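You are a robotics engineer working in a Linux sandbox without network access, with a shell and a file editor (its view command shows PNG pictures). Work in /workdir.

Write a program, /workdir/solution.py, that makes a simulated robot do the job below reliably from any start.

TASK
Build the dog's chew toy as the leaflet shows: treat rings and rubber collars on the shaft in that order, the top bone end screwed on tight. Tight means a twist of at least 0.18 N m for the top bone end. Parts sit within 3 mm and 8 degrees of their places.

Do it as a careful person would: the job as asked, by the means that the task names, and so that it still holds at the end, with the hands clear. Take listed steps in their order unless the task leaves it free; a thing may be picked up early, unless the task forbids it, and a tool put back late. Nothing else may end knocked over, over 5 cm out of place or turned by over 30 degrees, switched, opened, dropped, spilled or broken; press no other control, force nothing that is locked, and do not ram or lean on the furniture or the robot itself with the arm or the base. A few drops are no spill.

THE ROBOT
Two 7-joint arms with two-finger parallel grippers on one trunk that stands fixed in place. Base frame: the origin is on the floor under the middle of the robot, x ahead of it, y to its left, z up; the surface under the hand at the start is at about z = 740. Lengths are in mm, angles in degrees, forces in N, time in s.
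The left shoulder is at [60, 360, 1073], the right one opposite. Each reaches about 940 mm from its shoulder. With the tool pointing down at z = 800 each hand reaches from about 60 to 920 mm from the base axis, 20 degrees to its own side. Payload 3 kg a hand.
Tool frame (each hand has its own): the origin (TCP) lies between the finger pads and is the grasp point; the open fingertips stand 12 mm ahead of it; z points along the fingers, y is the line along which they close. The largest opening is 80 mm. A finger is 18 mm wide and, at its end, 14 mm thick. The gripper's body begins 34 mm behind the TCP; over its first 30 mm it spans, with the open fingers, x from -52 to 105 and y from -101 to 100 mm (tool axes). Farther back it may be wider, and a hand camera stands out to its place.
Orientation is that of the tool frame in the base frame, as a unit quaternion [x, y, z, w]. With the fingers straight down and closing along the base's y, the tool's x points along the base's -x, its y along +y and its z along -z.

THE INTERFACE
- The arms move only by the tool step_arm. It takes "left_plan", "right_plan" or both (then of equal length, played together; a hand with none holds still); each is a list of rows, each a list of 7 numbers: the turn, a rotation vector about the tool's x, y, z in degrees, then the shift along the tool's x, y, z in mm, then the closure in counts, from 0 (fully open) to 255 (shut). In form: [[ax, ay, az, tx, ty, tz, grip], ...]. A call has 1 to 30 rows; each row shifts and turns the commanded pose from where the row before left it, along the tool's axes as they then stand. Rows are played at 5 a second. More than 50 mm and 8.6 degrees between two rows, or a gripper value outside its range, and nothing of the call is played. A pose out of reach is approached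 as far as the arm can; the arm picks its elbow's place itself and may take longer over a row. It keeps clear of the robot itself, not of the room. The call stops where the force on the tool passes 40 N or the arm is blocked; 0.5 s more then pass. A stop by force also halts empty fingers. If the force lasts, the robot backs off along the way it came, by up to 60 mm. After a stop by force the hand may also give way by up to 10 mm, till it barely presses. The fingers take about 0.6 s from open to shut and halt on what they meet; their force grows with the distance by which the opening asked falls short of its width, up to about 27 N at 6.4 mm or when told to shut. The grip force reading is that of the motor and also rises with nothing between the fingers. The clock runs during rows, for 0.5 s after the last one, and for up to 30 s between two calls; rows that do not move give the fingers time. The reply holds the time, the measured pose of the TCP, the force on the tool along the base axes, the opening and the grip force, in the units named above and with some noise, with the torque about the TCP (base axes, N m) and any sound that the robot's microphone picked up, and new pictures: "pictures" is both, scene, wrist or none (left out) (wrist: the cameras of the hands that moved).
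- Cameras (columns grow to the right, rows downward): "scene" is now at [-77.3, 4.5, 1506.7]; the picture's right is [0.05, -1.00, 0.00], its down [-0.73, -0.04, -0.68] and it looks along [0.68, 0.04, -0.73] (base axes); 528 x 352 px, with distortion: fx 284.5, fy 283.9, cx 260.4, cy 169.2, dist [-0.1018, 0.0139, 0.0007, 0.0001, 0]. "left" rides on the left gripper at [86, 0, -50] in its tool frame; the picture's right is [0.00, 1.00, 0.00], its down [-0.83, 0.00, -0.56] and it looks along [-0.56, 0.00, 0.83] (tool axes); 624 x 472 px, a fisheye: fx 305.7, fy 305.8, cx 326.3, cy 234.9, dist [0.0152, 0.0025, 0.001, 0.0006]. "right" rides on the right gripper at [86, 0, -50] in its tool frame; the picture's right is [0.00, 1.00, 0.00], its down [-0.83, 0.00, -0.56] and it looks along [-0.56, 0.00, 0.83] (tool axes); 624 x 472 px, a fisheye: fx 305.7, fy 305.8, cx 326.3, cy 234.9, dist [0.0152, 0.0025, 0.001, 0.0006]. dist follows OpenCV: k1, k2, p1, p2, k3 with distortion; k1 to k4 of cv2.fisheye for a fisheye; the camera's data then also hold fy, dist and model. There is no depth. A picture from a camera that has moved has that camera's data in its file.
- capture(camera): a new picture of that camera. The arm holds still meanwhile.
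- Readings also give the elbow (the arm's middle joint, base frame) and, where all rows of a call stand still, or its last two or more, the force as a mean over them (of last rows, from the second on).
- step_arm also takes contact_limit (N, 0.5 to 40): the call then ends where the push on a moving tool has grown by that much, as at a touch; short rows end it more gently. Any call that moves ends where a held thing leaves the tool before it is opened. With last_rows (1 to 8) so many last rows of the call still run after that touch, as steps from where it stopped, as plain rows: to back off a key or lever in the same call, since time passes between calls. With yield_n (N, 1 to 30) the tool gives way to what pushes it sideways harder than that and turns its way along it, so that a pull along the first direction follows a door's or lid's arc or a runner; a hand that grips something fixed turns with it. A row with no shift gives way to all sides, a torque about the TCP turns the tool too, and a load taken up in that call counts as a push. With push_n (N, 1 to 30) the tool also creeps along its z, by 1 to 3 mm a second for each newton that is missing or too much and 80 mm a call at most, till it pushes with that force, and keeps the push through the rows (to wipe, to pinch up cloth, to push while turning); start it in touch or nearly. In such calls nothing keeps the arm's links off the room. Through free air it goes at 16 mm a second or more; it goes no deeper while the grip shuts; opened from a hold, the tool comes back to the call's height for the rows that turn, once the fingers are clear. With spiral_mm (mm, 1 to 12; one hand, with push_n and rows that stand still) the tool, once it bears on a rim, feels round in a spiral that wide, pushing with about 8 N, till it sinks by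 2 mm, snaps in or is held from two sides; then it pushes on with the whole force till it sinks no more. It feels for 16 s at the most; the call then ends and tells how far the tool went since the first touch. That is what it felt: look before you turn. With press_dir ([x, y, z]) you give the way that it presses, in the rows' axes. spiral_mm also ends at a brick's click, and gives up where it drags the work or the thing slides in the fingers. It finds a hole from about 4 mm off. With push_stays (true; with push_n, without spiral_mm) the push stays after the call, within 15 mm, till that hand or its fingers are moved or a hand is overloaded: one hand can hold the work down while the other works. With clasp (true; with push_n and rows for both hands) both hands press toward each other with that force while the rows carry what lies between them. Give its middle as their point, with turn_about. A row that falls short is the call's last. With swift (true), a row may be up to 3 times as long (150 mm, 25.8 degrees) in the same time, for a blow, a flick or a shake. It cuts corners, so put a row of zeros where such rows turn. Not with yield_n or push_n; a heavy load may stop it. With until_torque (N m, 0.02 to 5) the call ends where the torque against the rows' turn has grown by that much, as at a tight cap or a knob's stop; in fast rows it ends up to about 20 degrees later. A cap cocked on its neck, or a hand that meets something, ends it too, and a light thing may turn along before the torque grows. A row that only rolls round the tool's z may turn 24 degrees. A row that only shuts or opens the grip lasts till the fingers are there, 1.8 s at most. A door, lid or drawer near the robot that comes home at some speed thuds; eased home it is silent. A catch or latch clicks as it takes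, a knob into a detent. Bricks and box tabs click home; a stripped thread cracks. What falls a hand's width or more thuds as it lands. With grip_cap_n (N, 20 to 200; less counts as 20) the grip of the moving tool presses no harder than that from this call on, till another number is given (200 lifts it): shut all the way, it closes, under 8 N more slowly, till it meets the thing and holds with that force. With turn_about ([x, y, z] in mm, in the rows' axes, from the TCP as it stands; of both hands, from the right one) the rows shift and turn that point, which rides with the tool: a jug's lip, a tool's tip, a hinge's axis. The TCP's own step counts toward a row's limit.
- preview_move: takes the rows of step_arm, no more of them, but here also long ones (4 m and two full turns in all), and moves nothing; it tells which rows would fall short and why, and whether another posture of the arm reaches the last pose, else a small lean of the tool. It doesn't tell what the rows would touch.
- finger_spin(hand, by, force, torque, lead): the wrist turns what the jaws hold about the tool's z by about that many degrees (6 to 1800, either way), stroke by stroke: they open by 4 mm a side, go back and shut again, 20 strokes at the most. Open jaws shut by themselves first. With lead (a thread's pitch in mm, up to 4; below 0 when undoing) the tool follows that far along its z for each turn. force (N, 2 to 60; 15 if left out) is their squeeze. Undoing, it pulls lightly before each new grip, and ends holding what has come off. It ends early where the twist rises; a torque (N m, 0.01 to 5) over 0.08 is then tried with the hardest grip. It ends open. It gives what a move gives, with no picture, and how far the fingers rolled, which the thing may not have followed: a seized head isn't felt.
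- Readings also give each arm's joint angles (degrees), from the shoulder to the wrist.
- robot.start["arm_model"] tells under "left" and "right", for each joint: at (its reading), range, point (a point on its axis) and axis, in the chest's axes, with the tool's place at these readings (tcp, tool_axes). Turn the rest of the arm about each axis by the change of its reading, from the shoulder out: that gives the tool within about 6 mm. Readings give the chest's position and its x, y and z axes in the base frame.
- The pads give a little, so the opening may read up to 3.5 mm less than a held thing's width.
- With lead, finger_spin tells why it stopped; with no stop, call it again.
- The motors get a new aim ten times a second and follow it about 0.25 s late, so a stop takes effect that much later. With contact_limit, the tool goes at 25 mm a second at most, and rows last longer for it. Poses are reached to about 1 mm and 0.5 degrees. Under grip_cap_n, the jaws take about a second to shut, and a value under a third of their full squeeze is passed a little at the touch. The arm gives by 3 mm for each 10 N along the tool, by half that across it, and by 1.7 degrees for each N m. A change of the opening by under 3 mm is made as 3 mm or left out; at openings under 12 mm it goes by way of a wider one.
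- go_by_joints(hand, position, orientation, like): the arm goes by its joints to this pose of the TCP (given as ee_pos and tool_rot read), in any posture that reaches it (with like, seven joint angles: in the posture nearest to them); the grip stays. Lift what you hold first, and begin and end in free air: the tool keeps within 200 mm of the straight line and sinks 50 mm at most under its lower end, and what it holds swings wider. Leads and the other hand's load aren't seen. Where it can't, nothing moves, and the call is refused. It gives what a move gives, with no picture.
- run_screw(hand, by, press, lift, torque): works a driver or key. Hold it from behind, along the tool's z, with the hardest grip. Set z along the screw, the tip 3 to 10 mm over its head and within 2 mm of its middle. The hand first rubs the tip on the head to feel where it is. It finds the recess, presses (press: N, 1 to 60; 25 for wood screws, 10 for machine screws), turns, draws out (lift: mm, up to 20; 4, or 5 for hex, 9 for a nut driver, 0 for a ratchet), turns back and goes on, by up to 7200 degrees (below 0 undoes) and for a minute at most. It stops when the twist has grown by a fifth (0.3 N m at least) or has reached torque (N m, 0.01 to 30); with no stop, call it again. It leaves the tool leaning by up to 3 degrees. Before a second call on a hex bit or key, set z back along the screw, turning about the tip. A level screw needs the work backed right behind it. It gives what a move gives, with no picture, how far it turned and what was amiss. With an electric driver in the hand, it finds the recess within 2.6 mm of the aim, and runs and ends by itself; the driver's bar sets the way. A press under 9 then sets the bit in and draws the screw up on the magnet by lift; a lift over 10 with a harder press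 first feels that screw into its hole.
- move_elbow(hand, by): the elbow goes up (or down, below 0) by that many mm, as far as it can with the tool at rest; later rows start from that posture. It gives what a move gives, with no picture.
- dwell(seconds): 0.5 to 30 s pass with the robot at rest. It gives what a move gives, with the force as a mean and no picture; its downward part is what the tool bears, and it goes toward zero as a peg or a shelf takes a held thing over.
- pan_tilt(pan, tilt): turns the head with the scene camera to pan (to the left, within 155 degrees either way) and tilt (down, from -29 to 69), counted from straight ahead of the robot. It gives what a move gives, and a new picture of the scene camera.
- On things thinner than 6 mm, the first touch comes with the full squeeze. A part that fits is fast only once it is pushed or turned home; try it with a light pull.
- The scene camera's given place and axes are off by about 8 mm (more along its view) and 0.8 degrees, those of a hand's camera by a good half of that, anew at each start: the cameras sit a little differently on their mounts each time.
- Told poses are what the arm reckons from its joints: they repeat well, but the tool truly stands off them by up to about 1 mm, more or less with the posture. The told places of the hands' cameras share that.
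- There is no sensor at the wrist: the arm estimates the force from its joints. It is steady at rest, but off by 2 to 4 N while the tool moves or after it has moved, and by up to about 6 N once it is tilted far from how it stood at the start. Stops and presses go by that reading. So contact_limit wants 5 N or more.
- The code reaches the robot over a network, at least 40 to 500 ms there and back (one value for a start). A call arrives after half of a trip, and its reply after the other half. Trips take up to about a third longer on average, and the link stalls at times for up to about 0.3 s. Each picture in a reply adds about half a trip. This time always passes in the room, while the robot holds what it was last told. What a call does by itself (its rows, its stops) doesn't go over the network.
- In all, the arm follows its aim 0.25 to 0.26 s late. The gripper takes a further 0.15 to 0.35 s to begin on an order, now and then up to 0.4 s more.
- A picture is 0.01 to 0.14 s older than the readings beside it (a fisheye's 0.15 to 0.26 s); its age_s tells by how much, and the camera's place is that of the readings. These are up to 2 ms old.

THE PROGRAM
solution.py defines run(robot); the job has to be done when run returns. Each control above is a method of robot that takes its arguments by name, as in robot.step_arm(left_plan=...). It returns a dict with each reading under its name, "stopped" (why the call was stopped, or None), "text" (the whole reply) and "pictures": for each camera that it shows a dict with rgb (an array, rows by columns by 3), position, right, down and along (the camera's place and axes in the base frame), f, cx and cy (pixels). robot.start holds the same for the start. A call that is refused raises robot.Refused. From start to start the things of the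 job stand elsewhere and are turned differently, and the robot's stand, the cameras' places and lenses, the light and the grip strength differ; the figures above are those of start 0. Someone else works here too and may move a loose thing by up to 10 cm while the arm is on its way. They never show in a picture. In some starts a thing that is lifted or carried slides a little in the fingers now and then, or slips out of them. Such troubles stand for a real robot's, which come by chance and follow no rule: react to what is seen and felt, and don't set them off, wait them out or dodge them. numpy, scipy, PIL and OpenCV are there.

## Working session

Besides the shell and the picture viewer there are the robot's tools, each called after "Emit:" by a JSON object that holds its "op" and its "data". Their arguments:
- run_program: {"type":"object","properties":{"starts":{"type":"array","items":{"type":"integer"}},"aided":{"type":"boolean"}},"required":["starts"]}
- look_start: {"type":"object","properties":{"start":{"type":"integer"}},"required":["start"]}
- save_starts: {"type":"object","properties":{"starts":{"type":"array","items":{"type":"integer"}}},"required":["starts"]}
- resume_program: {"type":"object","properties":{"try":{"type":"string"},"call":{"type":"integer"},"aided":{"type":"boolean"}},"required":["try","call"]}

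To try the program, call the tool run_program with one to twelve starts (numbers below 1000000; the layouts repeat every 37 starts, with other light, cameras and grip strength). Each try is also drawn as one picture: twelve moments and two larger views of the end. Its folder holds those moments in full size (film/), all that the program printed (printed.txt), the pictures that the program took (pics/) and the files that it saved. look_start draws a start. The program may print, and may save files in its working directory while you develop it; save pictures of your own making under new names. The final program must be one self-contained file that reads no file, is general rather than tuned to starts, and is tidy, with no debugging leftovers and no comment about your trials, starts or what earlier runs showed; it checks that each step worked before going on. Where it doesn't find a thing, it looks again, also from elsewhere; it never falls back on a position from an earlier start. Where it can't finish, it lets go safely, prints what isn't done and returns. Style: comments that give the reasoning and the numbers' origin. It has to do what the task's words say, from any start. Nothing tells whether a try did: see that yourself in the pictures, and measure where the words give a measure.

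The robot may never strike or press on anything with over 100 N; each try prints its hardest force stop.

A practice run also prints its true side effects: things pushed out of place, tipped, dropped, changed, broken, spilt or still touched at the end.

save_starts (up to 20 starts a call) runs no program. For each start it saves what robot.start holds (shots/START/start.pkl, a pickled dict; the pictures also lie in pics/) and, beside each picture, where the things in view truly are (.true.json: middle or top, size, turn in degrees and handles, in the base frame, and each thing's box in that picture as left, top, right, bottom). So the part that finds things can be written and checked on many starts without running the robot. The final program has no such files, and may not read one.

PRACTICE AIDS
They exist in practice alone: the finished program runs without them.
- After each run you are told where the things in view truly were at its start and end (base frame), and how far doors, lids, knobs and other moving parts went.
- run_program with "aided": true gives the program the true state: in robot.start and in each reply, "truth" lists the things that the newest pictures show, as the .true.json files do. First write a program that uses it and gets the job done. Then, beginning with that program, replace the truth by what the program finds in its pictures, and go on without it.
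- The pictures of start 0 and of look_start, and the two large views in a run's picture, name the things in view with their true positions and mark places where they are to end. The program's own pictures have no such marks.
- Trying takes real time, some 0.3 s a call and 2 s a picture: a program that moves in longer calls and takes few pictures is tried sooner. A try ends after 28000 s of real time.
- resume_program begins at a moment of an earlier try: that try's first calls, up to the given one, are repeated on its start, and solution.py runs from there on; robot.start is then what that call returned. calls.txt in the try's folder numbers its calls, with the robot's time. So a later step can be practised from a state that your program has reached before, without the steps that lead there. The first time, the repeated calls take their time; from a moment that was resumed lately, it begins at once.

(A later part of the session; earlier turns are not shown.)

```bash
cd /workdir && cat src/a_head.py src/b_vision.py
```

```text
"""Builds the dog's chew toy: eight rings and collars onto the bone shaft, then the top, screwed tight.

1. Each wrist camera looks at the board from three sides. The parts are picked out by colour and
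   measured by fitting their outlines to the edges in the pictures. All six pictures have to agree,
   which also corrects the cameras' mounts.
2. Part by part, in the leaflet's order: a close look, a grip from above, one picture of part and
   shaft together, and a feeling move down over the tip. Another picture has to show it seated.
3. The top bone end is set on the tip, tried with a light pull, and screwed down stroke by stroke.
4. The other hand holds the lower end for the last twist, and the toy is stood back in its place.

A check that fails raises a Setback. Everything is then looked for anew, and the work goes on from
what is seen. Lengths are in mm and angles in degrees, in the base frame unless a name says otherwise.
"""
from dataclasses import dataclass
from functools import cache
from itertools import chain, islice, product

import cv2
import numpy as np
from scipy.optimize import least_squares
from scipy.spatial.transform import Rotation

# ---------------------------------------------------------------- the kit

TABLE = 740.0                       # given with the robot
BOARD = TABLE + 12.0                # top of the parts board, a slate 12 mm thick
BOARD_SIZE = np.array([320.0, 640.0])
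# From the bottom up, as the leaflet shows it.
ORDER = ("rawhide", "blue", "potato", "green", "potato", "purple", "rawhide", "red")

# Shapes, measured in close-ups. Each is a union of upright cylinders with rounded edges:
# (x of the axis, radius, bottom, top, rounding), with the origin in the middle of the underside.
RING = ((0, 25.0, 0, 9, 1.2),)
COLLAR = ((0, 21.0, 0, 15, 4.0),)   # round its nubs
BONE = ((-26, 20.0, 0, 26, 6.8), (26, 20.0, 0, 26, 6.8), (0, 17.0, 0, 26, 4.0))
SHAFT = BONE + ((0, 6.0, 20, 122, 0.3), (0, 5.0, 118, 134, 0.8))
TIP = 134.0                         # height of the shaft's threaded tip
SEAT = 122.0                        # and of the shoulder on which the top bone end comes home


@dataclass(frozen=True)
class Kind:
    name: str
    colour: tuple                   # log(R/G), log(G/B), log(brightness) in pictures, less the board's
    solids: tuple
    circles: tuple                  # radii of the sharp edges on its faces
    width: float                    # between the fingers
    squeeze: float = 0.0            # opening asked for to hold it


def ring(name, colour):
    """Hard, so the jaws may shut on it."""
    return Kind(name, colour, RING, (6.35,), 50.0)


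def collar(name, colour):
    """A full squeeze would turn the rubber's hole into an oval that binds on the shaft; 3 mm do not."""
    return Kind(name, colour, COLLAR, (6.4, 17.7), 42.0, 39.0)


CREAM = (0.13, 0.19, 0.93)
KINDS = {
    "rawhide": ring("rawhide ring", (0.21, 0.37, 0.84)),
    "potato": ring("sweet potato ring", (0.62, 0.62, 0.72)),
    "blue": collar("blue collar", (-0.40, -0.47, 0.50)),
    "green": collar("green collar", (-0.54, 0.56, 0.30)),
    "purple": collar("purple collar", (0.42, -0.60, 0.40)),
    "red": collar("red collar", (1.08, 0.12, 0.58)),
    "top": Kind("top bone end", CREAM, BONE, (), 34.0),
    "shaft": Kind("bone shaft", CREAM, SHAFT, (), 10.0),
    "stem": Kind("shaft's stem", CREAM, SHAFT[3:], (), 10.0),
    "squeezed": Kind("collar in the jaws", CREAM, COLLAR, (6.4, 17.1), 40.0),   # its face is 3 % narrower
}
# The height of each part's seat on the shaft, and last that of the top's.
SEATS = np.cumsum([BONE[0][3], *(KINDS[key].solids[0][3] for key in ORDER)])
STACK = tuple((0, radius, z, z + height, rounding)
              for key, z in zip(ORDER, SEATS) for _, radius, _, height, rounding in KINDS[key].solids)
KINDS["toy"] = Kind("chew toy", CREAM, BONE + STACK, (), 50.0)

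# ---------------------------------------------------------------- geometry

UP = np.array([0.0, 0.0, 1.0])


def turn(degrees):
    """Rotation matrix of a rotation vector."""
    return Rotation.from_rotvec(degrees, degrees=True).as_matrix()


def turn_of(rot):
    """Rotation vector of a rotation matrix."""
    return Rotation.from_matrix(rot).as_rotvec(degrees=True)


def wrap(angle, period=360.0):
    """The equal angle that is nearest to 0."""
    return (angle + period / 2) % period - period / 2


def unit(v):
    return v / np.linalg.norm(v, axis=-1, keepdims=True)


def circle(count):
    """Level unit vectors, evenly spread."""
    a = np.linspace(0, 2 * np.pi, count, endpoint=False)
    return np.stack([np.cos(a), np.sin(a), 0 * a], axis=1)


def grid(xs=(0,), ys=(0,), zs=(0,)):
    """All points with these coordinates, as rows."""
    return np.stack(np.meshgrid(xs, ys, zs, indexing="ij"), axis=-1).reshape(-1, 3).astype(float)


@dataclass(frozen=True, eq=False)
class Pose:
    """A frame within its parent frame; a @ b is b, given in a."""
    pos: np.ndarray
    rot: np.ndarray

    def __matmul__(self, other):
        return Pose(self.out(other.pos), self.rot @ other.rot)

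    def inverse(self):
        return Pose(-self.pos @ self.rot, self.rot.T)

    def out(self, points):
        """From this frame into its parent."""
        return np.asarray(points) @ self.rot.T + self.pos

    def into(self, points):
        """From the parent into this frame."""
        return (np.asarray(points) - self.pos) @ self.rot

    def shifted(self, by):
        return Pose(self.pos + by, self.rot)

    def at_height(self, z):
        return self.shifted((z - self.pos[2]) * UP)

    def turned(self, degrees, about):
        """Turned by a rotation vector about a point, both in the parent frame."""
        return Pose(about + turn(degrees) @ (self.pos - about), turn(degrees) @ self.rot)

    @property
    def yaw(self):
        """Taken from the y axis, which stays level when a tool leans."""
        return np.degrees(np.arctan2(-self.rot[0, 1], self.rot[1, 1]))

    @property
    def tilt(self):
        """Of the z axis from the vertical, whether it points up or down."""
        return np.degrees(np.arccos(min(1.0, abs(self.rot[2, 2]))))


def upright(pos, yaw=0.0):
    return Pose(np.array(pos, float), turn(yaw * UP))


def tool_pose(pos, yaw, lean=0.0):
    """Fingers down, the camera looking along yaw; a lean swings the fingertips that way."""
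    return Pose(np.array(pos, float), turn(yaw * UP) @ turn([0, 180 - lean, 0]))


def distance_to(solids, points):
    """Signed distance of points from a shape, both in the shape's frame."""
    x, radius, low, high, rounding = np.array(solids, float).T
    p = points[..., None, :]
    side = np.hypot(p[..., 0] - x, p[..., 1]) - radius + rounding
    end = abs(p[..., 2] - (low + high) / 2) - (high - low) / 2 + rounding
    outside = np.hypot(np.maximum(side, 0), np.maximum(end, 0))
    return (outside + np.minimum(np.maximum(side, end), 0) - rounding).min(axis=-1)


@dataclass(eq=False)
class Thing:
    """A piece of the kit, where it is taken to be."""
    key: str
    pose: Pose
    flat: bool = True               # lies flat on the board or the table
    quality: float = 0.0            # the share of its outline that the last fit found on edges

    @property
    def kind(self):
        return KINDS[self.key]

    @property
    def height(self):
        return self.kind.solids[-1][3]

    def rim(self, *heights):
        """Points round its sides at these heights."""
        rims = [radius * circle(16) + [x, 0, z] for x, radius, *_ in self.kind.solids[:3] for z in heights]
        return self.pose.out(np.concatenate(rims))


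def hand_boxes(gap):
    """The hand as boxes (low and high corner) in the tool frame: its told sizes, refined from pictures."""
    boxes = [((-18, -101, -45), (18, 101, -34)),        # palm
             ((-26, -101, -95), (26, 101, -45)),
             ((-52, -17, -80), (-26, 17, -45)),         # plug
             ((26, -8, -105), (80, 8, -66)),            # the camera's stalk
             ((74, -14, -82), (108, 14, -48))]          # camera
    for side in (1, -1):
        for inner, outer, back, front in ((0, 14, -10, 12), (6, 26, -34, -10)):   # fingertip, knuckle
            y = sorted(side * (gap / 2 + d) for d in (inner, outer))
            boxes.append(((-9, y[0], back), (9, y[1], front)))
    return np.array(boxes, float)


# ---------------------------------------------------------------- pictures

class Mount:
    """Where a wrist camera sits: told place in the tool frame, and the error found in it."""

    def __init__(self, place):
        self.place = place
        self.shift = np.zeros(3)    # mm, tool frame
        self.twist = np.zeros(3)    # degrees, tool frame
        self.nearer = 0.0           # a further shift along the fingers, which holds at close range only
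        self.white = None           # the board's tone in this camera


class View:
    """A wrist camera's picture, with the hand's pose and opening when it was taken."""

    def __init__(self, picture, tool, gap, mount, close):
        self.rgb = cv2.GaussianBlur(np.asarray(picture["rgb"], np.float32), (0, 0), 0.7)    # evens out grain
        self.axes = np.array([picture["right"], picture["down"], picture["along"]]).T
        self.focal = np.array([picture["f"], picture["fy"]])
        self.centre = np.array([picture["cx"], picture["cy"]])
        self.dist = picture["dist"]
        self.tool, self.gap, self.mount, self.close = tool, gap, mount, close

    @property
    def eye(self):
        """The camera's pose, with the mount's error taken out."""
        return Pose(self.tool.out(self.mount.place + self.mount.shift + self.close * self.mount.nearer * UP),
                    turn(self.tool.rot @ self.mount.twist) @ self.axes)

    def pixels(self, points):
        """Where points appear, by OpenCV's fisheye model."""
        q = self.eye.into(points)
        off = np.hypot(q[..., 0], q[..., 1]) + 1e-9
        angle = np.arctan2(off, q[..., 2])
        angle = angle * np.polyval([*self.dist[::-1], 1], angle ** 2)
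        return self.centre + self.focal * q[..., :2] * (angle / off)[..., None]

    def colours(self, points):
        px = self.pixels(points).astype(np.float32)
        rows = px.reshape(len(px), -1, 2)
        return cv2.remap(self.rgb, rows, None, cv2.INTER_LINEAR).reshape(*px.shape[:-1], 3)

    def shows(self, points):
        """Which points lie within the picture's bright circle and are not behind the hand."""
        px = self.pixels(points)
        size = np.array(self.rgb.shape[1::-1])
        seen = ((px > 3) & (px < size - 4)).all(-1) & (np.linalg.norm(px - self.centre, axis=-1) < 305)
        eye = self.mount.place + self.mount.shift
        ray = self.tool.into(points) - eye
        ray[ray == 0] = 1e-9
        boxes = hand_boxes(self.gap)
        for low, high in (boxes[0], *boxes[5:]):        # palm and fingers
            a, b = (low - 2 - eye) / ray, (high + 2 - eye) / ray
            enters, leaves = np.minimum(a, b).max(-1), np.maximum(a, b).min(-1)
            seen &= (enters > leaves) | (enters > 1) | (leaves < 0)
        return seen


# ---------------------------------------------------------------- fitting shapes to edges

def outline(kind, eye):
    """Points of a shape that show as edges from this eye, and the direction across each edge."""
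    points, normals = [], []

    def add_rim(x, radius, z, rounding, end):
        out = circle(int(24 + 1.6 * radius))
        core = (radius - rounding) * out + [x, 0, z - end * rounding]
        sideways, upward = ((eye - core) * out).sum(1), (eye - core)[:, 2]
        graze = np.arccos(np.minimum(rounding / np.hypot(sideways, upward), 1))
        for way in (1, -1):
            # The line of sight grazes the rounding where its normal has this elevation.
            rise = np.arctan2(upward, sideways) + way * graze
            normal = np.cos(rise)[:, None] * out + np.sin(rise)[:, None] * UP
            keep = (np.cos(rise) > 0) & (end * np.sin(rise) >= 0)
            points.append((core + rounding * normal)[keep])
            normals.append(normal[keep])

    for radius in kind.circles:     # on the face that is turned to the eye
        add_rim(0, radius, kind.solids[0][3] * (eye[2] > 0), 0, 0)
    smooth = kind.solids if kind.solids is not COLLAR else ()       # a collar's side is all nubs
    for x, radius, low, high, rounding in smooth:
        add_rim(x, radius, high, rounding, 1)
        add_rim(x, radius, low, rounding, -1)
        heights = np.arange(low + rounding + 1, high - rounding, 2.5)[:, None]
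        span = np.hypot(eye[0] - x, eye[1])
        for way in (1, -1) if span > radius else ():
            a = np.arctan2(eye[1], eye[0] - x) + way * np.arccos(radius / span)
            normal = np.array([np.cos(a), np.sin(a), 0])
            points.append(radius * normal + [x, 0, 0] + heights * UP)
            normals.append(normal + 0 * heights)
    return np.concatenate(points), np.concatenate(normals)


STEPS = np.geomspace(1.5, 220, 26)[:, None]       # at which a line of sight is tested; the toy is 148 long


def in_sight(points, view, others):
    """Which points none of the other things hides."""
    line = points[:, None] + unit(view.eye.pos - points)[:, None] * STEPS
    seen = np.ones(len(points), bool)
    for other in others if len(points) else ():
        if np.linalg.norm(other.pose.pos - points[0]) < 250:
            seen &= distance_to(other.kind.solids, other.pose.into(line)).min(axis=1) > -0.2
    return seen


def visible_outline(thing, view, others=()):
    """The outline in the base frame, without what is hidden or lies on the thing's own colour."""
    eye = thing.pose.into(view.eye.pos)
    points, normals = outline(thing.kind, eye)
    if not thing.kind.circles:
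        line = (points + 0.8 * normals)[:, None] + unit(eye - points)[:, None] * np.r_[STEPS, -STEPS]
        outer = distance_to(thing.kind.solids, line).min(axis=1) > 0
        points, normals = points[outer], normals[outer]
    points, normals = thing.pose.out(points), normals @ thing.pose.rot.T
    keep = view.shows(points)
    keep[keep] = in_sight(points[keep], view, [o for o in others if o is not thing])
    return points[keep], normals[keep]


class Edges:
    """The picture's contrast along short lines across a thing's outline."""
    STEP = 0.5      # px

    def __init__(self, thing, view, reach, others=()):
        self.points, self.normals = visible_outline(thing, view, others)
        self.scale = view.focal[0] / np.linalg.norm(self.points - view.eye.pos, axis=1)     # px per mm
        count = int(reach / self.STEP)
        self.offsets = np.arange(-count, count + 1) * self.STEP
        self.contrast = np.zeros((len(self.points), len(self.offsets)))
        if len(self.points):
            along = np.arange(-count - 1, count + 2)[:, None] * self.STEP
            line = self.points[:, None] + along * (self.normals / self.scale[:, None])[:, None]
            tangent = unit(np.cross(self.normals, self.points - view.eye.pos)) / self.scale[:, None]
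            rgb = sum(view.colours(line + k * tangent[:, None]) for k in (-1, 0, 1)) / 3
            self.contrast = np.linalg.norm(rgb[:, 2:] - rgb[:, :-2], axis=-1)

    def strongest(self):
        """Offset in px of the best edge on each line, near ones preferred, and a weight for it."""
        c = self.contrast
        peaks = (c[:, 1:-1] >= c[:, :-2]) & (c[:, 1:-1] >= c[:, 2:])
        near = np.exp(-0.5 * (self.offsets[1:-1] / (0.6 * self.offsets[-1])) ** 2)
        k = np.argmax(peaks * c[:, 1:-1] * near, axis=1) + 1
        rows = np.arange(len(c))
        before, peak, after = c[rows, k - 1], c[rows, k], c[rows, k + 1]
        fine = 0.5 * (after - before) / np.maximum(2 * peak - before - after, 1e-3)
        weight = peaks[rows, k - 1] * peak ** 2 / (peak ** 2 + 8 ** 2)    # grain is about 3 levels
        return self.offsets[k] + np.clip(fine, -0.5, 0.5) * self.STEP, weight


def fit(things, views, slack, others=(), reaches=(6, 4, 3, 2.5, 2.5), mounts=()):
    """Moves the things, and the mounts that are listed, till the outlines lie on the edges.

    slack is how far each thing may be off: mm along and degrees about the base axes, as standard
    deviations. reaches are the pixels that are searched for edges, round by round.
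    """
    sigma = np.concatenate([np.broadcast_to(slack, (len(things), 6)).ravel(),
                            np.tile([6, 6, 6, 0.6, 0.6, 0.6], len(mounts))])      # a mount's told error
    moved = np.zeros(len(sigma))
    for reach in reaches:
        normal, right = np.diag(sigma ** -2.0), -moved / sigma ** 2
        hits = np.zeros((len(things), 2))
        for i, thing in enumerate(things):
            for view in views:
                edges = Edges(thing, view, reach, [*things, *others])
                if len(edges.points) < 8:
                    continue
                offset, weight = edges.strongest()
                hits[i] += (weight * (abs(offset) < 1.2)).sum(), len(weight)
                n = edges.normals * edges.scale[:, None]
                slope = np.zeros((len(n), len(sigma)))
                lever = edges.points - thing.pose.pos
                slope[:, 6 * i:6 * i + 6] = np.c_[n, np.radians(np.cross(lever, n))]
                if view.mount in mounts:
                    k = 6 * (len(things) + mounts.index(view.mount))
                    swing = np.radians(np.cross(edges.points - view.eye.pos, n))
                    slope[:, k:k + 6] = -np.c_[n @ view.tool.rot, swing @ view.tool.rot]
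                weight = weight / (1 + (offset / (0.3 * reach)) ** 2)      # stray edges count little
                normal += slope.T @ (weight[:, None] * slope)
                right += slope.T @ (weight * offset)
        step = np.linalg.solve(normal, right)
        moved += step
        step = step.reshape(-1, 6)
        for thing, d in zip(things, step):
            thing.pose = Pose(thing.pose.pos + d[:3], turn(d[3:]) @ thing.pose.rot)
        for mount, d in zip(mounts, step[len(things):]):
            mount.shift, mount.twist = mount.shift + d[:3], mount.twist + d[3:]
    for thing, (on_edge, shown) in zip(things, hits):
        thing.quality = on_edge / max(shown, 1)


def search(key, poses, shifts, views, slack, others=(), favour=0.03):
    """A fit only finds edges close by. So each pose is tried roughly at all the shifts, and fits
    begin from the most promising, and from the first pose as it is: the expected one, which has
    the favour added to its quality. Returns the best thing."""
    rough = []
    for pose in poses:
        total, count = np.zeros(len(shifts)), 10
        for view in views:
            points, normals = (a[::2] for a in visible_outline(Thing(key, pose), view, others))
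            if len(points):
                moved = points + shifts[:, None]
                outside, inside = (view.colours(moved + way * normals) for way in (1.5, -1.5))
                step = ((outside - inside) ** 2).sum(-1)
                total, count = total + (step / (step + 20 ** 2)).sum(1), count + len(points)
        rough.append((total.max() / count, pose.shifted(shifts[total.argmax()])))
    expected = Thing(key, poses[0])
    fit([expected], views, slack, others)
    rivals = [Thing(key, pose) for _, pose in sorted(rough, key=lambda scored: -scored[0])[:3]]
    for rival in rivals:
        fit([rival], views, slack, others, (8, 6, 4, 3, 2.5, 2.5))
    return max([expected, *rivals], key=lambda thing: thing.quality + favour * (thing is expected))
```

```bash
cd /workdir && cat src/c_find.py src/d_arm.py
```

```text
# ---------------------------------------------------------------- finding things

CELL = 2.0      # mm per pixel of the plan views below, which span all that the arms reach
PLAN = grid(np.arange(300, 1000, CELL), np.arange(-640, 640, CELL)).reshape(350, -1, 3)


def tones(rgb):
    """Colour as log(R/G), log(G/B) and log(brightness): light and colour cast only shift these."""
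    log = np.log(np.asarray(rgb) + 10.0)
    return np.stack([log[..., 0] - log[..., 1], log[..., 1] - log[..., 2], log.max(-1)], axis=-1)


def likeness(tone, colour):
    """0 to 1. Strong colours vary more with shade and gloss than pale ones."""
    spread = 0.06 + 0.17 * np.hypot(*colour[:2])
    return np.exp(-0.5 * (((tone - colour) / [spread, spread, 0.35]) ** 2).sum(-1))


def plan_views(views, z):
    """The pictures' tones, less the board's, laid onto the level plane at z, and where each shows it."""
    points = PLAN + z * UP
    return [((tones(view.colours(points)) - view.mount.white).astype(np.float32), view.shows(points))
            for view in views]


def find_white(views):
    """The board's tone in one camera's pictures. Whatever the light, the slate is the less red of
    the two large areas in them; the other is the wooden table."""
    points = PLAN + BOARD * UP
    tone = np.concatenate([tones(view.colours(points))[view.shows(points)] for view in views])
    return np.median(tone[tone[:, 0] < np.percentile(tone[:, 0], [8, 80]).mean()], axis=0)


def find_board(views):
    """The pose of the board's top, or None: the largest area that is grey and dark in most pictures."""
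    votes = sum(2.0 * (seen & (abs(tone[..., :2]) < 0.14).all(-1) & (tone[..., 2] < 0.6)) - seen
                for tone, seen in plan_views(views, BOARD))
    mask = cv2.morphologyEx((votes > 0).astype(np.uint8), cv2.MORPH_OPEN, np.ones((9, 9)))
    count, labels, stats, _ = cv2.connectedComponentsWithStats(mask)
    if count < 2:
        return None
    mask = labels == 1 + np.argmax(stats[1:, cv2.CC_STAT_AREA])
    middle, size, angle = cv2.minAreaRect(PLAN[mask][:, :2].astype(np.float32))
    if abs(np.sort(size) - BOARD_SIZE).max() > 45:      # more than mounts not yet corrected would explain
        return None
    return upright([*middle, BOARD], wrap(angle, 90))


def margin_on(board, points):
    """How far points lie inside the board's rim."""
    return (BOARD_SIZE / 2 - abs(board.into(points)[..., :2])).min(-1)


def before_leaflet(board):
    """Where in the plan things may lie. The leaflet, with its drawings of them, stands behind that."""
    return board.into(PLAN)[..., 0] < BOARD_SIZE[0] / 2 + 45


def stencils(kind):
    """Filters that answer 1 on the kind's plan shape in its own colour and 0 on an even area."""
    span = np.arange(-64, 65, CELL)
    points = grid(span, span, [13]).reshape(len(span), -1, 3)
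    if kind.circles:
        r = np.hypot(points[..., 0], points[..., 1])
        face, hole = (r > 8) & (r < kind.width / 2 - 4), r < 4.5
        around = (r > kind.width / 2 + 3) & (r < kind.width / 2 + 9)
        return {0: face / face.sum() - 0.4 * hole / hole.sum() - 0.6 * around / around.sum()}
    result = {}
    for yaw in range(0, 180, 10):
        d = distance_to(BONE, upright([0, 0, 0], yaw).into(points))
        face, around = d < -3, (d > 7) & (d < 17)
        result[yaw] = face / face.sum() - around / around.sum()
    return result


def candidates(key, plans, allowed):
    """Likely places (x, y, yaw, score) of a kind, best first, from plan views made at its height."""
    kind = KINDS[key]
    filters = stencils(kind)
    total, count = np.zeros((len(filters), *allowed.shape), np.float32), 0.5
    for tone, seen in plans:
        like = (likeness(tone, kind.colour) * seen).astype(np.float32)
        clear = cv2.erode(seen.astype(np.uint8), np.ones((13, 13)))
        count = count + clear
        for layer, stencil in zip(total, filters.values()):
            # The views may disagree by a few mm, so each lends its best answer nearby.
            answer = np.maximum(cv2.filter2D(like, -1, stencil.astype(np.float32)), 0)
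            layer += clear * (answer + cv2.dilate(answer, np.ones((5, 5)))) / 2
    score = total.max(axis=0) / count * allowed
    found = []
    while score.max() > 0.07 and len(found) < 5:
        i, j = np.unravel_index(score.argmax(), score.shape)
        found.append((*PLAN[i, j, :2], list(filters)[total[:, i, j].argmax()], score[i, j]))
        score[np.linalg.norm(PLAN - PLAN[i, j], axis=-1) < (30 if kind.circles else 45)] = 0     # its extent
    return found


def align_cameras(views, mounts):
    """A first correction of the mounts: each collar has to be at one place in all pictures."""
    keys = [key for key in ORDER if KINDS[key].solids is COLLAR]
    z = BOARD + COLLAR[0][3]
    places, sightings = np.zeros((len(keys), 2)), []
    for view, (tone, seen) in zip(views, plan_views(views, z)):
        for k, key in enumerate(keys):
            for x, y, _, score in candidates(key, [(tone, seen)], seen)[:1]:
                if score > 0.25:
                    places[k] = x, y
                    sightings.append((k, view, view.pixels(np.array([x, y, z]))))

    def misfit(v):
        errors = v[places.size:].reshape(-1, 6)
        for mount, e in zip(mounts, errors):
            mount.shift, mount.twist = 5 * e[:3], 0.4 * e[3:]       # about as far off as told
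        off = [view.pixels(np.array([*v[2 * k:2 * k + 2], z])) - px for k, view, px in sightings]
        return np.concatenate([np.ravel(off) / 1.5, 0.5 * errors.ravel()])

    misfit(least_squares(misfit, np.r_[places.ravel(), np.zeros(6 * len(mounts))], loss="soft_l1").x)


# How far a pose may give in a fit: x, y, z and the turns about them.
LYING = np.array([6, 6, 0.02, 0.01, 0.01, 10])
TILTED = np.array([6, 6, 2, 6, 6, 10])
# Qualities of fits. The grain of bare board or wood gives up to 0.35, a dark collar in dim light
# 0.5, a part in plain view 0.7 to 0.9.
FAINT, FAIR, CLEAR = 0.42, 0.47, 0.72


def around(reach, zs=(0,)):
    """Level shifts as far as reach, at each of these heights."""
    span = np.arange(-reach, reach + 1, 2)
    return grid(span, span, zs)


def spun(key, pose):
    """The pose, and for a bone end also its turns about its axis, nearest first."""
    yaws = [0] if KINDS[key].circles else sorted(np.arange(-90, 90, 7.5), key=abs)
    return [pose @ upright([0, 0, 0], yaw) for yaw in yaws]


def find_resting(key, x, y, yaw, views, board, others):
    """The thing near x, y. Mostly it lies flat on the board; one that has fallen may lie on the
    table or on another part, lean on something, or stand on edge."""
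    margin = margin_on(board, [x, y, BOARD])
    floors = [z for z, possible in ((BOARD, margin > -10), (TABLE, margin < 0)) if possible]
    flat = max((search(key, [upright([x, y, z], yaw)], around(10), views, LYING, others) for z in floors),
               key=lambda thing: thing.quality)
    if flat.quality > CLEAR or margin < -120:       # so far from the board it has nothing to lean on
        return flat
    poses = []
    for lean in [0 * UP, *(tilt * way for tilt in (14, 28, 45, 90) for way in circle(12))]:
        thing = Thing(key, upright([x, y, 0], yaw))
        thing.pose = thing.pose.turned(thing.pose.rot @ lean, thing.pose.out(thing.height / 2 * UP))
        poses.append(thing.pose.shifted((BOARD - thing.rim(0, thing.height)[:, 2].min()) * UP))
    odd = search(key, poses, around(10, (TABLE - BOARD, 0, 3, 9, 15)), views, TILTED, others)
    odd.flat = False
    return odd if odd.quality > flat.quality + 0.1 else flat


def correct_range(thing, view, others):
    """Pictures from afar leave a camera's height unsure by up to 3 mm, which spoils a close fit of
    something that lies flat. So that is fitted again at any height; a bone end, with its long smooth
    outline, then tells the error well enough to keep it."""
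    free = Thing(thing.key, thing.pose)
    fit([free], [view], LYING + [0, 0, 2, 0, 0, 0], others, (8, 6, 4, 3, 2.5, 2.5))
    rise = free.pose.pos[2] - thing.pose.pos[2]
    if free.quality > max(thing.quality + 0.08, CLEAR) and abs(rise) < 5:
        thing.pose, thing.quality = free.pose.shifted(-rise * UP), free.quality
        if not thing.kind.circles:
            view.mount.nearer += rise


def colour_match(thing, views, others=()):
    """How much the face that is turned to a camera has the kind's colour, in the two best views."""
    radius, height = (13, thing.height) if thing.kind.circles else (32, BONE[0][3])
    spots = radius * circle(16) + height * UP
    spots = spots[distance_to(thing.kind.solids, spots) < 0.3]
    matches = [0.0, 0.0]
    for view in views:
        face = thing.pose.out(spots * [1, 1, thing.pose.into(view.eye.pos)[2] > 0])
        seen = face[view.shows(face) & in_sight(face, view, [o for o in others if o is not thing])]
        if len(seen):
            tone = np.median(tones(view.colours(seen)), axis=0) - view.mount.white
            matches.append(likeness(np.r_[tone[:2], thing.kind.colour[2]], thing.kind.colour))
    return sorted(matches)[-min(2, len(views))]


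def is_there(thing, views, others, least=FAINT):
    """Whether outline and colour both match. A collar's colour is like nothing else, so a rough
    match will do for it."""
    enough = 0.02 if thing.kind.solids is COLLAR else 0.1
    return thing.quality > least and colour_match(thing, views, others) > enough


def find_loose(key, count, views, plans, board, taken):
    """Up to count things of a kind that lie about, away from those that are taken."""
    found = []
    for x, y, yaw, _ in candidates(key, plans, before_leaflet(board)):
        others = [*taken, *found]
        if sum(thing.quality > 0.6 for thing in found) >= count:
            break
        if all(np.hypot(*(other.pose.pos[:2] - (x, y))) > 28 for other in others):
            thing = find_resting(key, x, y, yaw, views, board, others)
            if is_there(thing, views, others):
                found.append(thing)
    return sorted(found, key=lambda thing: -thing.quality)[:count]


def stack_on(shaft, count):
    """The first parts of the order as they sit on the shaft."""
    return [Thing(key, shaft.pose @ upright(z * UP)) for key, z in zip(ORDER[:count], SEATS)]


def shaft_places(count, views, board):
    """Where the shaft may stand: under the uppermost of count parts on it, under the part that
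    comes next, or where a bone end lies."""
    parts = stack_on(Thing("shaft", upright([0, 0, BOARD])), count + 1)
    marks = [(part.key, part.pose.pos[2] + part.height) for part in parts[count - 1:]] if count else []
    if count == len(ORDER):
        marks.append(("top", BOARD + SEAT + 20))
    allowed = before_leaflet(board) & (margin_on(board, PLAN) > -120)
    for key, z in [*marks, ("shaft", BOARD + 13)]:
        for x, y, yaw, _ in candidates(key, plan_views(views, z), allowed)[:3]:
            yield upright([x, y, BOARD if margin_on(board, [x, y, BOARD]) > -5 else TABLE], yaw)


def shaft_at(pose, count, views):
    """Fits the shaft with count parts on it near a pose. The loose top resembles its bone end, so
    the quality rests mostly on what stands over that: the stem or the uppermost part."""
    hiding = stack_on(Thing("shaft", pose), count)
    shaft = search("shaft", spun("shaft", pose), around(6), views, LYING, hiding)
    parts = stack_on(shaft, count)
    if count:
        following = shaft.quality > 0.3 and find_on_shaft(shaft, count, views)
        parts += [following] if following else []
        fit([shaft], views, LYING, parts)
        fit(parts[-1:], views, LYING / 6, [shaft], (3, 2.5, 2.5))
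        upper = parts[-1].quality * is_there(parts[-1], views, [])
    else:
        stem = Thing("stem", shaft.pose)
        fit([stem], views, LYING / 6, [Thing("top", shaft.pose)], (3, 2.5, 2.5))
        upper = stem.quality
    shaft.quality = min(shaft.quality, 0.3 * shaft.quality + 0.7 * upper)
    return shaft


def find_shaft(count, views, board, last):
    """The upright shaft, or None. It is looked for first where it was last seen."""
    best = None
    for pose in chain([last.pose] if last else [], shaft_places(count, views, board)):
        shaft = shaft_at(pose, count, views)
        if shaft.quality > (best.quality if best else 0.45):
            best = shaft
        if shaft.quality > 0.65:
            break
    return best


def find_on_shaft(shaft, count, views):
    """The part that follows count others, if it is on the shaft: on its seat, or caught higher up."""
    key, seat = (*ORDER, "top")[count], SEATS[count]
    poses, heights = spun(key, shaft.pose @ upright(seat * UP)), grid(zs=np.arange(0, TIP + 3 - seat, 1.5))
    # Seen from above a height is unsure, so the seat is favoured.
    part = search(key, poses, heights, views, [1, 1, 1.5, 1, 1, 8], [shaft, *stack_on(shaft, count)], 0.15)
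    part.flat = False
    on_axis = np.hypot(*shaft.pose.into(part.pose.pos)[:2]) < 4
    return part if on_axis and is_there(part, views, [shaft], FAIR) else None


def find_cocked(key, shaft, views):
    """A ring or collar of this kind that hangs aslant on the shaft's tip, or None."""
    tip = shaft.pose.out(TIP * UP)
    level = upright(tip - KINDS[key].solids[0][3] / 2 * UP)
    poses = [level.turned(tilt * way, tip) for tilt in (15, 30, 45, 60) for way in circle(12)]
    part = search(key, poses, around(8, (-6, -3, 0, 3, 6)), views, TILTED, [shaft])
    part.flat = False
    return part if is_there(part, views, [shaft], FAIR) else None


def is_seated(part, shaft, count):
    """Whether the part lies on the count others, within the 3 mm and 8 degrees that are allowed."""
    return np.linalg.norm(shaft.pose.into(part.pose.pos) - SEATS[count] * UP) < 3 and part.pose.tilt < 8


def shows_hole(top, view):
    """Whether the top lies upside down: its threaded hole is a dark spot, 10 mm wide, on the cream."""
    middle, border = (view.colours(top.pose.out(r * circle(12) + top.height * UP)).mean() for r in (2, 10))
    return middle < 0.6 * border


def find_fallen(views, board):
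    """The toy if it lies on its side, or None: roughly by the row of its collars, then by its outline."""
    plans = plan_views(views, BOARD + 30)
    allowed = before_leaflet(board) & (margin_on(board, PLAN) > -150)
    spots = {}
    for key, z in zip(ORDER[1::2], SEATS[1::2]):
        like = sum(likeness(tone, KINDS[key].colour) * seen for tone, seen in plans) * allowed
        spots[z + COLLAR[0][3] / 2] = PLAN.reshape(-1, 3)[cv2.GaussianBlur(like, (0, 0), 4).argmax()]
    axis, foot = np.polyfit(list(spots), list(spots.values()), 1)
    lying = upright(foot + (BOARD + 22) * UP, np.degrees(np.arctan2(axis[1], axis[0])))
    poses = [pose for dip in (90, 98, 82) for pose in spun("toy", lying @ Pose(0 * UP, turn([0, dip, 0])))]
    toy = search("toy", poses, around(10, (-12, -6, 0, 6)), views, TILTED)
    toy.flat = False
    return toy if toy.quality > 0.5 else None


# ---------------------------------------------------------------- the arms

TRAVEL = BOARD + TIP + 60       # at this height a hand and its load pass over the toy
REACH = 709                     # from shoulder to wrist: the 719 of arm_model, less a reserve
POSTURE = [-21, -25, 0, 145, 0, 60, -21]    # the joints at the parking place, with the elbow straight up


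class Setback(Exception):
    """A step went wrong in a way that a new look and another go may mend."""


class Stuck(Setback):
    """An arm's joints, as they stand, do not allow a move."""


class Askew(Setback):
    """The load has slid in the hand and has to be taken anew; all else is as it was."""


class Link:
    """The robot and its latest readings."""

    def __init__(self, robot):
        self.robot, self.readings = robot, robot.start

    def step(self, **arguments):
        """Returns why the move was stopped, or None."""
        self.readings = self.robot.step_arm(**arguments)
        return self.readings["stopped"]


class Arm:
    """An arm with its hand, its camera, and what it holds."""

    def __init__(self, link, name):
        self.link, self.name = link, name
        self.side = 1 if name == "left" else -1
        model = link.readings["arm_model"][name]
        self.shoulder = np.add(link.readings["chest position"], model["point"][0])
        self.mount = Mount(self.pose.into(link.readings["pictures"][name]["position"]))
        self.home = tool_pose([420, 500 * self.side, 1030], 0)      # out of the other arm's way
        self.opening = self.gap
        self.load = None        # the thing in the hand
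        self.hold = None        # and its pose in the tool frame
        self.hold_known = True  # false once it has slid too far to be made out
        self.source = None      # where it was picked up
        self.refused = set()    # grips, with their things, that the joints turned out not to allow

    def reading(self, name):
        return self.link.readings[f"{self.name}_{name}"]

    @property
    def pose(self):
        rot = Rotation.from_quat(self.reading("tool_rot")).as_matrix()
        return Pose(np.array(self.reading("ee_pos")), rot)

    @property
    def gap(self):
        return self.reading("finger_gap")

    def look(self, close=True):
        picture = self.link.robot.capture(camera=self.name)["pictures"][self.name]
        return View(picture, self.pose, self.gap, self.mount, close)

    def wrist(self, tool):
        """By arm_model, the last joint sits 207 mm behind the TCP and 88 mm beside the wrist."""
        joint = tool.out([0, 0, -207])
        inward = tool.into(self.shoulder) * [1, 1, 0]
        return joint + 88 * tool.rot @ unit(inward)

    def stretch(self, tool):
        return np.linalg.norm(self.wrist(tool) - self.shoulder)

    def reaches(self, tool):
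        return self.stretch(tool) < REACH and abs(self.winding(tool)) < 150

    def bearing(self, point):
        return np.degrees(np.arctan2(point[1] - self.shoulder[1], point[0] - self.shoulder[0]))

    def winding(self, tool):
        """The hand's yaw from the middle of the last joint's range, which runs 164 degrees each way."""
        return wrap(tool.yaw - self.bearing(tool.pos) + 45 * self.side)

    def wound(self, tool, least):
        """The pose as it is or half a turn on, so that its winding is within 180 degrees over least."""
        return tool if 0 <= self.winding(tool) - least < 180 else tool.turned(180 * UP, tool.pos)

    def path(self, start, goal, step):
        """Poses along a straight line, step mm and a fifth as many degrees apart, like the limits of
        a row. The hand turns the way round that its last joint allows."""
        spin = self.winding(goal) - self.winding(start) + self.bearing(goal.pos) - self.bearing(start.pos)
        rest = turn_of(start.rot.T @ turn(-spin * UP) @ goal.rot)
        count = int(max(np.linalg.norm(goal.pos - start.pos) / step,
                        (abs(spin) + np.linalg.norm(rest)) / (step / 5))) + 1
        return [Pose(start.pos + t * (goal.pos - start.pos), turn(t * spin * UP) @ start.rot @ turn(t * rest))
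                for t in np.arange(1, count + 1) / count]

    def rows(self, poses):
        """The rows for step_arm that lead through the poses."""
        grip = float(np.clip(255 * (1 - self.opening / 80), 0, 255))
        steps = [a.inverse() @ b for a, b in zip([self.pose, *poses], poses)]
        return [[*turn_of(s.rot).tolist(), *s.pos.tolist(), grip] for s in steps]

    def play(self, poses, **options):
        """Runs through the poses and lets the arm settle. Returns why it was stopped, or None."""
        rows = self.rows([*poses, poses[-1]])
        for k in range(0, len(rows), 30):
            stopped = self.link.step(**{f"{self.name}_plan": rows[k:k + 30]}, **options)
            if self.load and not self.holds():
                name, self.load = self.load.kind.name, None
                raise Setback(f"the {name} is no longer between the fingers")
            if stopped:
                return stopped
        return None

    def holds(self):
        """Empty jaws either shut or, at a collar's opening, read no force; a collar gives 2 N or more."""
        width = self.load.kind.width
        return 0.5 * width < self.gap < width + 8 and self.reading("grip_force") > 1

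    def feel_to(self, goal, step=4, limit=6):
        """A slow move that ends at a touch. Returns whether it did."""
        return bool(self.play(self.path(self.pose, goal, step), contact_limit=limit))

    def go(self, goal, tolerance=2.5, step=40):
        """Rows count from the commanded pose, which the arm may miss, so the rest is made up."""
        for _ in range(4):
            stopped = self.play(self.path(self.pose, goal, step))
            if stopped:
                raise Setback(f"the {self.name} arm was stopped: {stopped}")
            miss = goal.inverse() @ self.pose
            if np.linalg.norm(miss.pos) < tolerance and np.linalg.norm(turn_of(miss.rot)) < 1:
                return
        if np.linalg.norm(miss.pos) > tolerance + 3:
            raise Stuck(f"the {self.name} arm falls short of its goal")

    def waypoints(self, goal):
        """Straight up, across over everything, straight down. A leaning hand that spins at arm's
        length would swing its wrist out of reach, so it then spins nearer to the shoulder."""
        up = [self.pose.at_height(TRAVEL)] if self.pose.pos[2] < TRAVEL - 4 else []
        across = [goal.at_height(TRAVEL)] if goal.pos[2] < TRAVEL else []
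        ends = [*up, self.pose][0], [*across, goal][0]
        detour = []
        if max(map(self.stretch, self.path(*ends, 100))) > max(REACH, *map(self.stretch, ends)) + 3:
            for pose in ends:
                outward = (pose.pos - self.shoulder) * [1, 1, 0]
                detour.append(pose.shifted(min(0, 620 - np.linalg.norm(outward)) * unit(outward)))
        return [*up, *detour, *across, goal]

    def travel(self, goal):
        """A long move, gentler with a load."""
        for pose in self.waypoints(goal):
            self.go(pose, step=25 if self.load else 40)

    def can_travel(self, goal):
        """Whether the joints allow the whole way; reaches() knows only two of their limits."""
        stops = [self.pose, *self.waypoints(goal)]
        poses = [pose for a, b in zip(stops, stops[1:]) for pose in self.path(a, b, 200)]
        reply = self.link.robot.preview_move(**{f"{self.name}_plan": self.rows(poses)})
        return f"{self.name} hand would fall short" not in reply

    @property
    def twisted(self):
        """Going to and fro, the shoulder's first and third joints creep against each other, till
        the elbow sinks and the arm sweeps the table."""
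        return abs(self.reading("joint angles")[2]) > 40

    def park(self):
        """Takes the hand out of the way, and there brings the joints back to their plain posture.
        That way is not straight, so an arm that is stuck goes it only from high over the toy."""
        try:
            if np.linalg.norm(self.pose.pos - self.home.pos) > 20:
                self.travel(self.home)
        except Stuck:
            if self.pose.pos[2] < TRAVEL - 4:
                raise
        if abs(np.subtract(self.reading("joint angles"), POSTURE)).max() > 30:
            self.link.readings = self.link.robot.go_by_joints(
                hand=self.name, position=self.home.pos.tolist(), like=POSTURE,
                orientation=Rotation.from_matrix(self.home.rot).as_quat().tolist())

    def sink_to(self, goal):
        """Comes down on a pose exactly. The joints stick at small steps from rest, but keep one
        offset while they move one way, so the last millimetres go in stages that each correct it."""
        for above in (9, 6, 3, 0):
            stage = goal.shifted(above * UP)
            stopped = self.play(self.path(self.pose, stage, 15))
            if stopped or (above < 9 and self.pose.pos[2] > stage.pos[2] + 2.5):
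                raise Setback(f"something is in the way of the {self.name} hand")

    def set_fingers(self, opening):
        """The jaws may overshoot on rubber, which stops the call; the same order then settles them."""
        self.opening = opening
        for _ in range(3):
            if not self.link.step(**{f"{self.name}_plan": self.rows([self.pose] * 5)}):
                return

    def grasp(self, kind):
        """After a long run the jaws may come to rest deep in rubber, so they close on it from near by."""
        for _ in range(3):
            if kind.squeeze:
                self.set_fingers(kind.width + 3)
            self.set_fingers(kind.squeeze)
            if self.gap > kind.squeeze - 0.5 and self.reading("grip_force") > 1:
                return

    def release(self):
        """Opens only as far as is needed: other parts may lie close by."""
        width, self.load = self.load.kind.width, None
        self.set_fingers(width + 16)

    def close_in(self, tool):
        """Comes in along the fingers, round something that the other hand holds."""
        self.go(tool @ upright([0, 0, -40]))
        self.feel_to(tool, step=5, limit=7)

    def pinch_lobe(self):
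        """Shuts the fingers on a bone end's lobe, which is 40 mm wide."""
        self.set_fingers(0)
        if abs(self.gap - 39) > 4:
            raise Setback("the fingers missed the bone end's lobe")

    def moment_about(self, point):
        """The moment on the hand about the vertical through a point, in N m."""
        lever = (self.pose.pos - point) / 1000
        return self.reading("moment")[2] + np.cross(lever, self.reading("contact_force"))[2]

    def withdraw(self, by=70):
        """Lets go of what the other hand holds too, and draws back along the fingers."""
        self.load = None
        self.set_fingers(max(self.gap + 14, 62))
        self.go(self.pose @ upright([0, 0, -by]), step=20)

    @property
    def carried(self):
        """The load's pose."""
        return self.pose @ self.hold

    @property
    def square(self):
        """Whether the load sits so that the hand, fingers down, can put it on the shaft."""
        return self.hold_known and self.hold.tilt < 8 and abs(self.hold.pos[0]) < 8

    def placing(self, pos, yaw_by=0.0):
        """The tool pose that has the load's underside level and at pos."""
        load = self.carried
        level = np.cross(load.rot[:, 2], UP)
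        level *= load.tilt / max(np.linalg.norm(level), 1e-9)
        return self.pose.turned(level, load.pos).turned(yaw_by * UP, load.pos).shifted(pos - load.pos)

    def twist(self, degrees, **options):
        """Turns the hand clockwise, seen from above, about the load's axis."""
        start, axis = self.pose, self.carried.pos
        count = int(degrees / 8) + 1
        poses = [start.turned(-degrees * k / count * UP, axis) for k in range(1, count + 1)]
        stopped = self.play(poses, **options)
        if stopped:
            raise Setback(f"the {self.name} hand was stopped in turning: {stopped}")

    def set_down(self, z):
        """Levels the load, lowers it till it is borne, with its underside at about z, and lets go."""
        if self.carried.tilt > 3:
            self.go(self.placing(self.carried.pos), step=10)
        thing, tool = self.load, self.pose.shifted((z - self.carried.pos[2]) * UP)
        if self.pose.pos[2] < tool.pos[2] + 6 or not self.feel_to(tool.shifted(4 * UP)):
            self.feel_to(tool.shifted(-1.5 * UP), step=1.2, limit=5)
        thing.pose = upright([*self.carried.pos[:2], z], self.carried.yaw)
        self.release()
        self.go(self.pose.shifted(45 * UP), step=20)
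```

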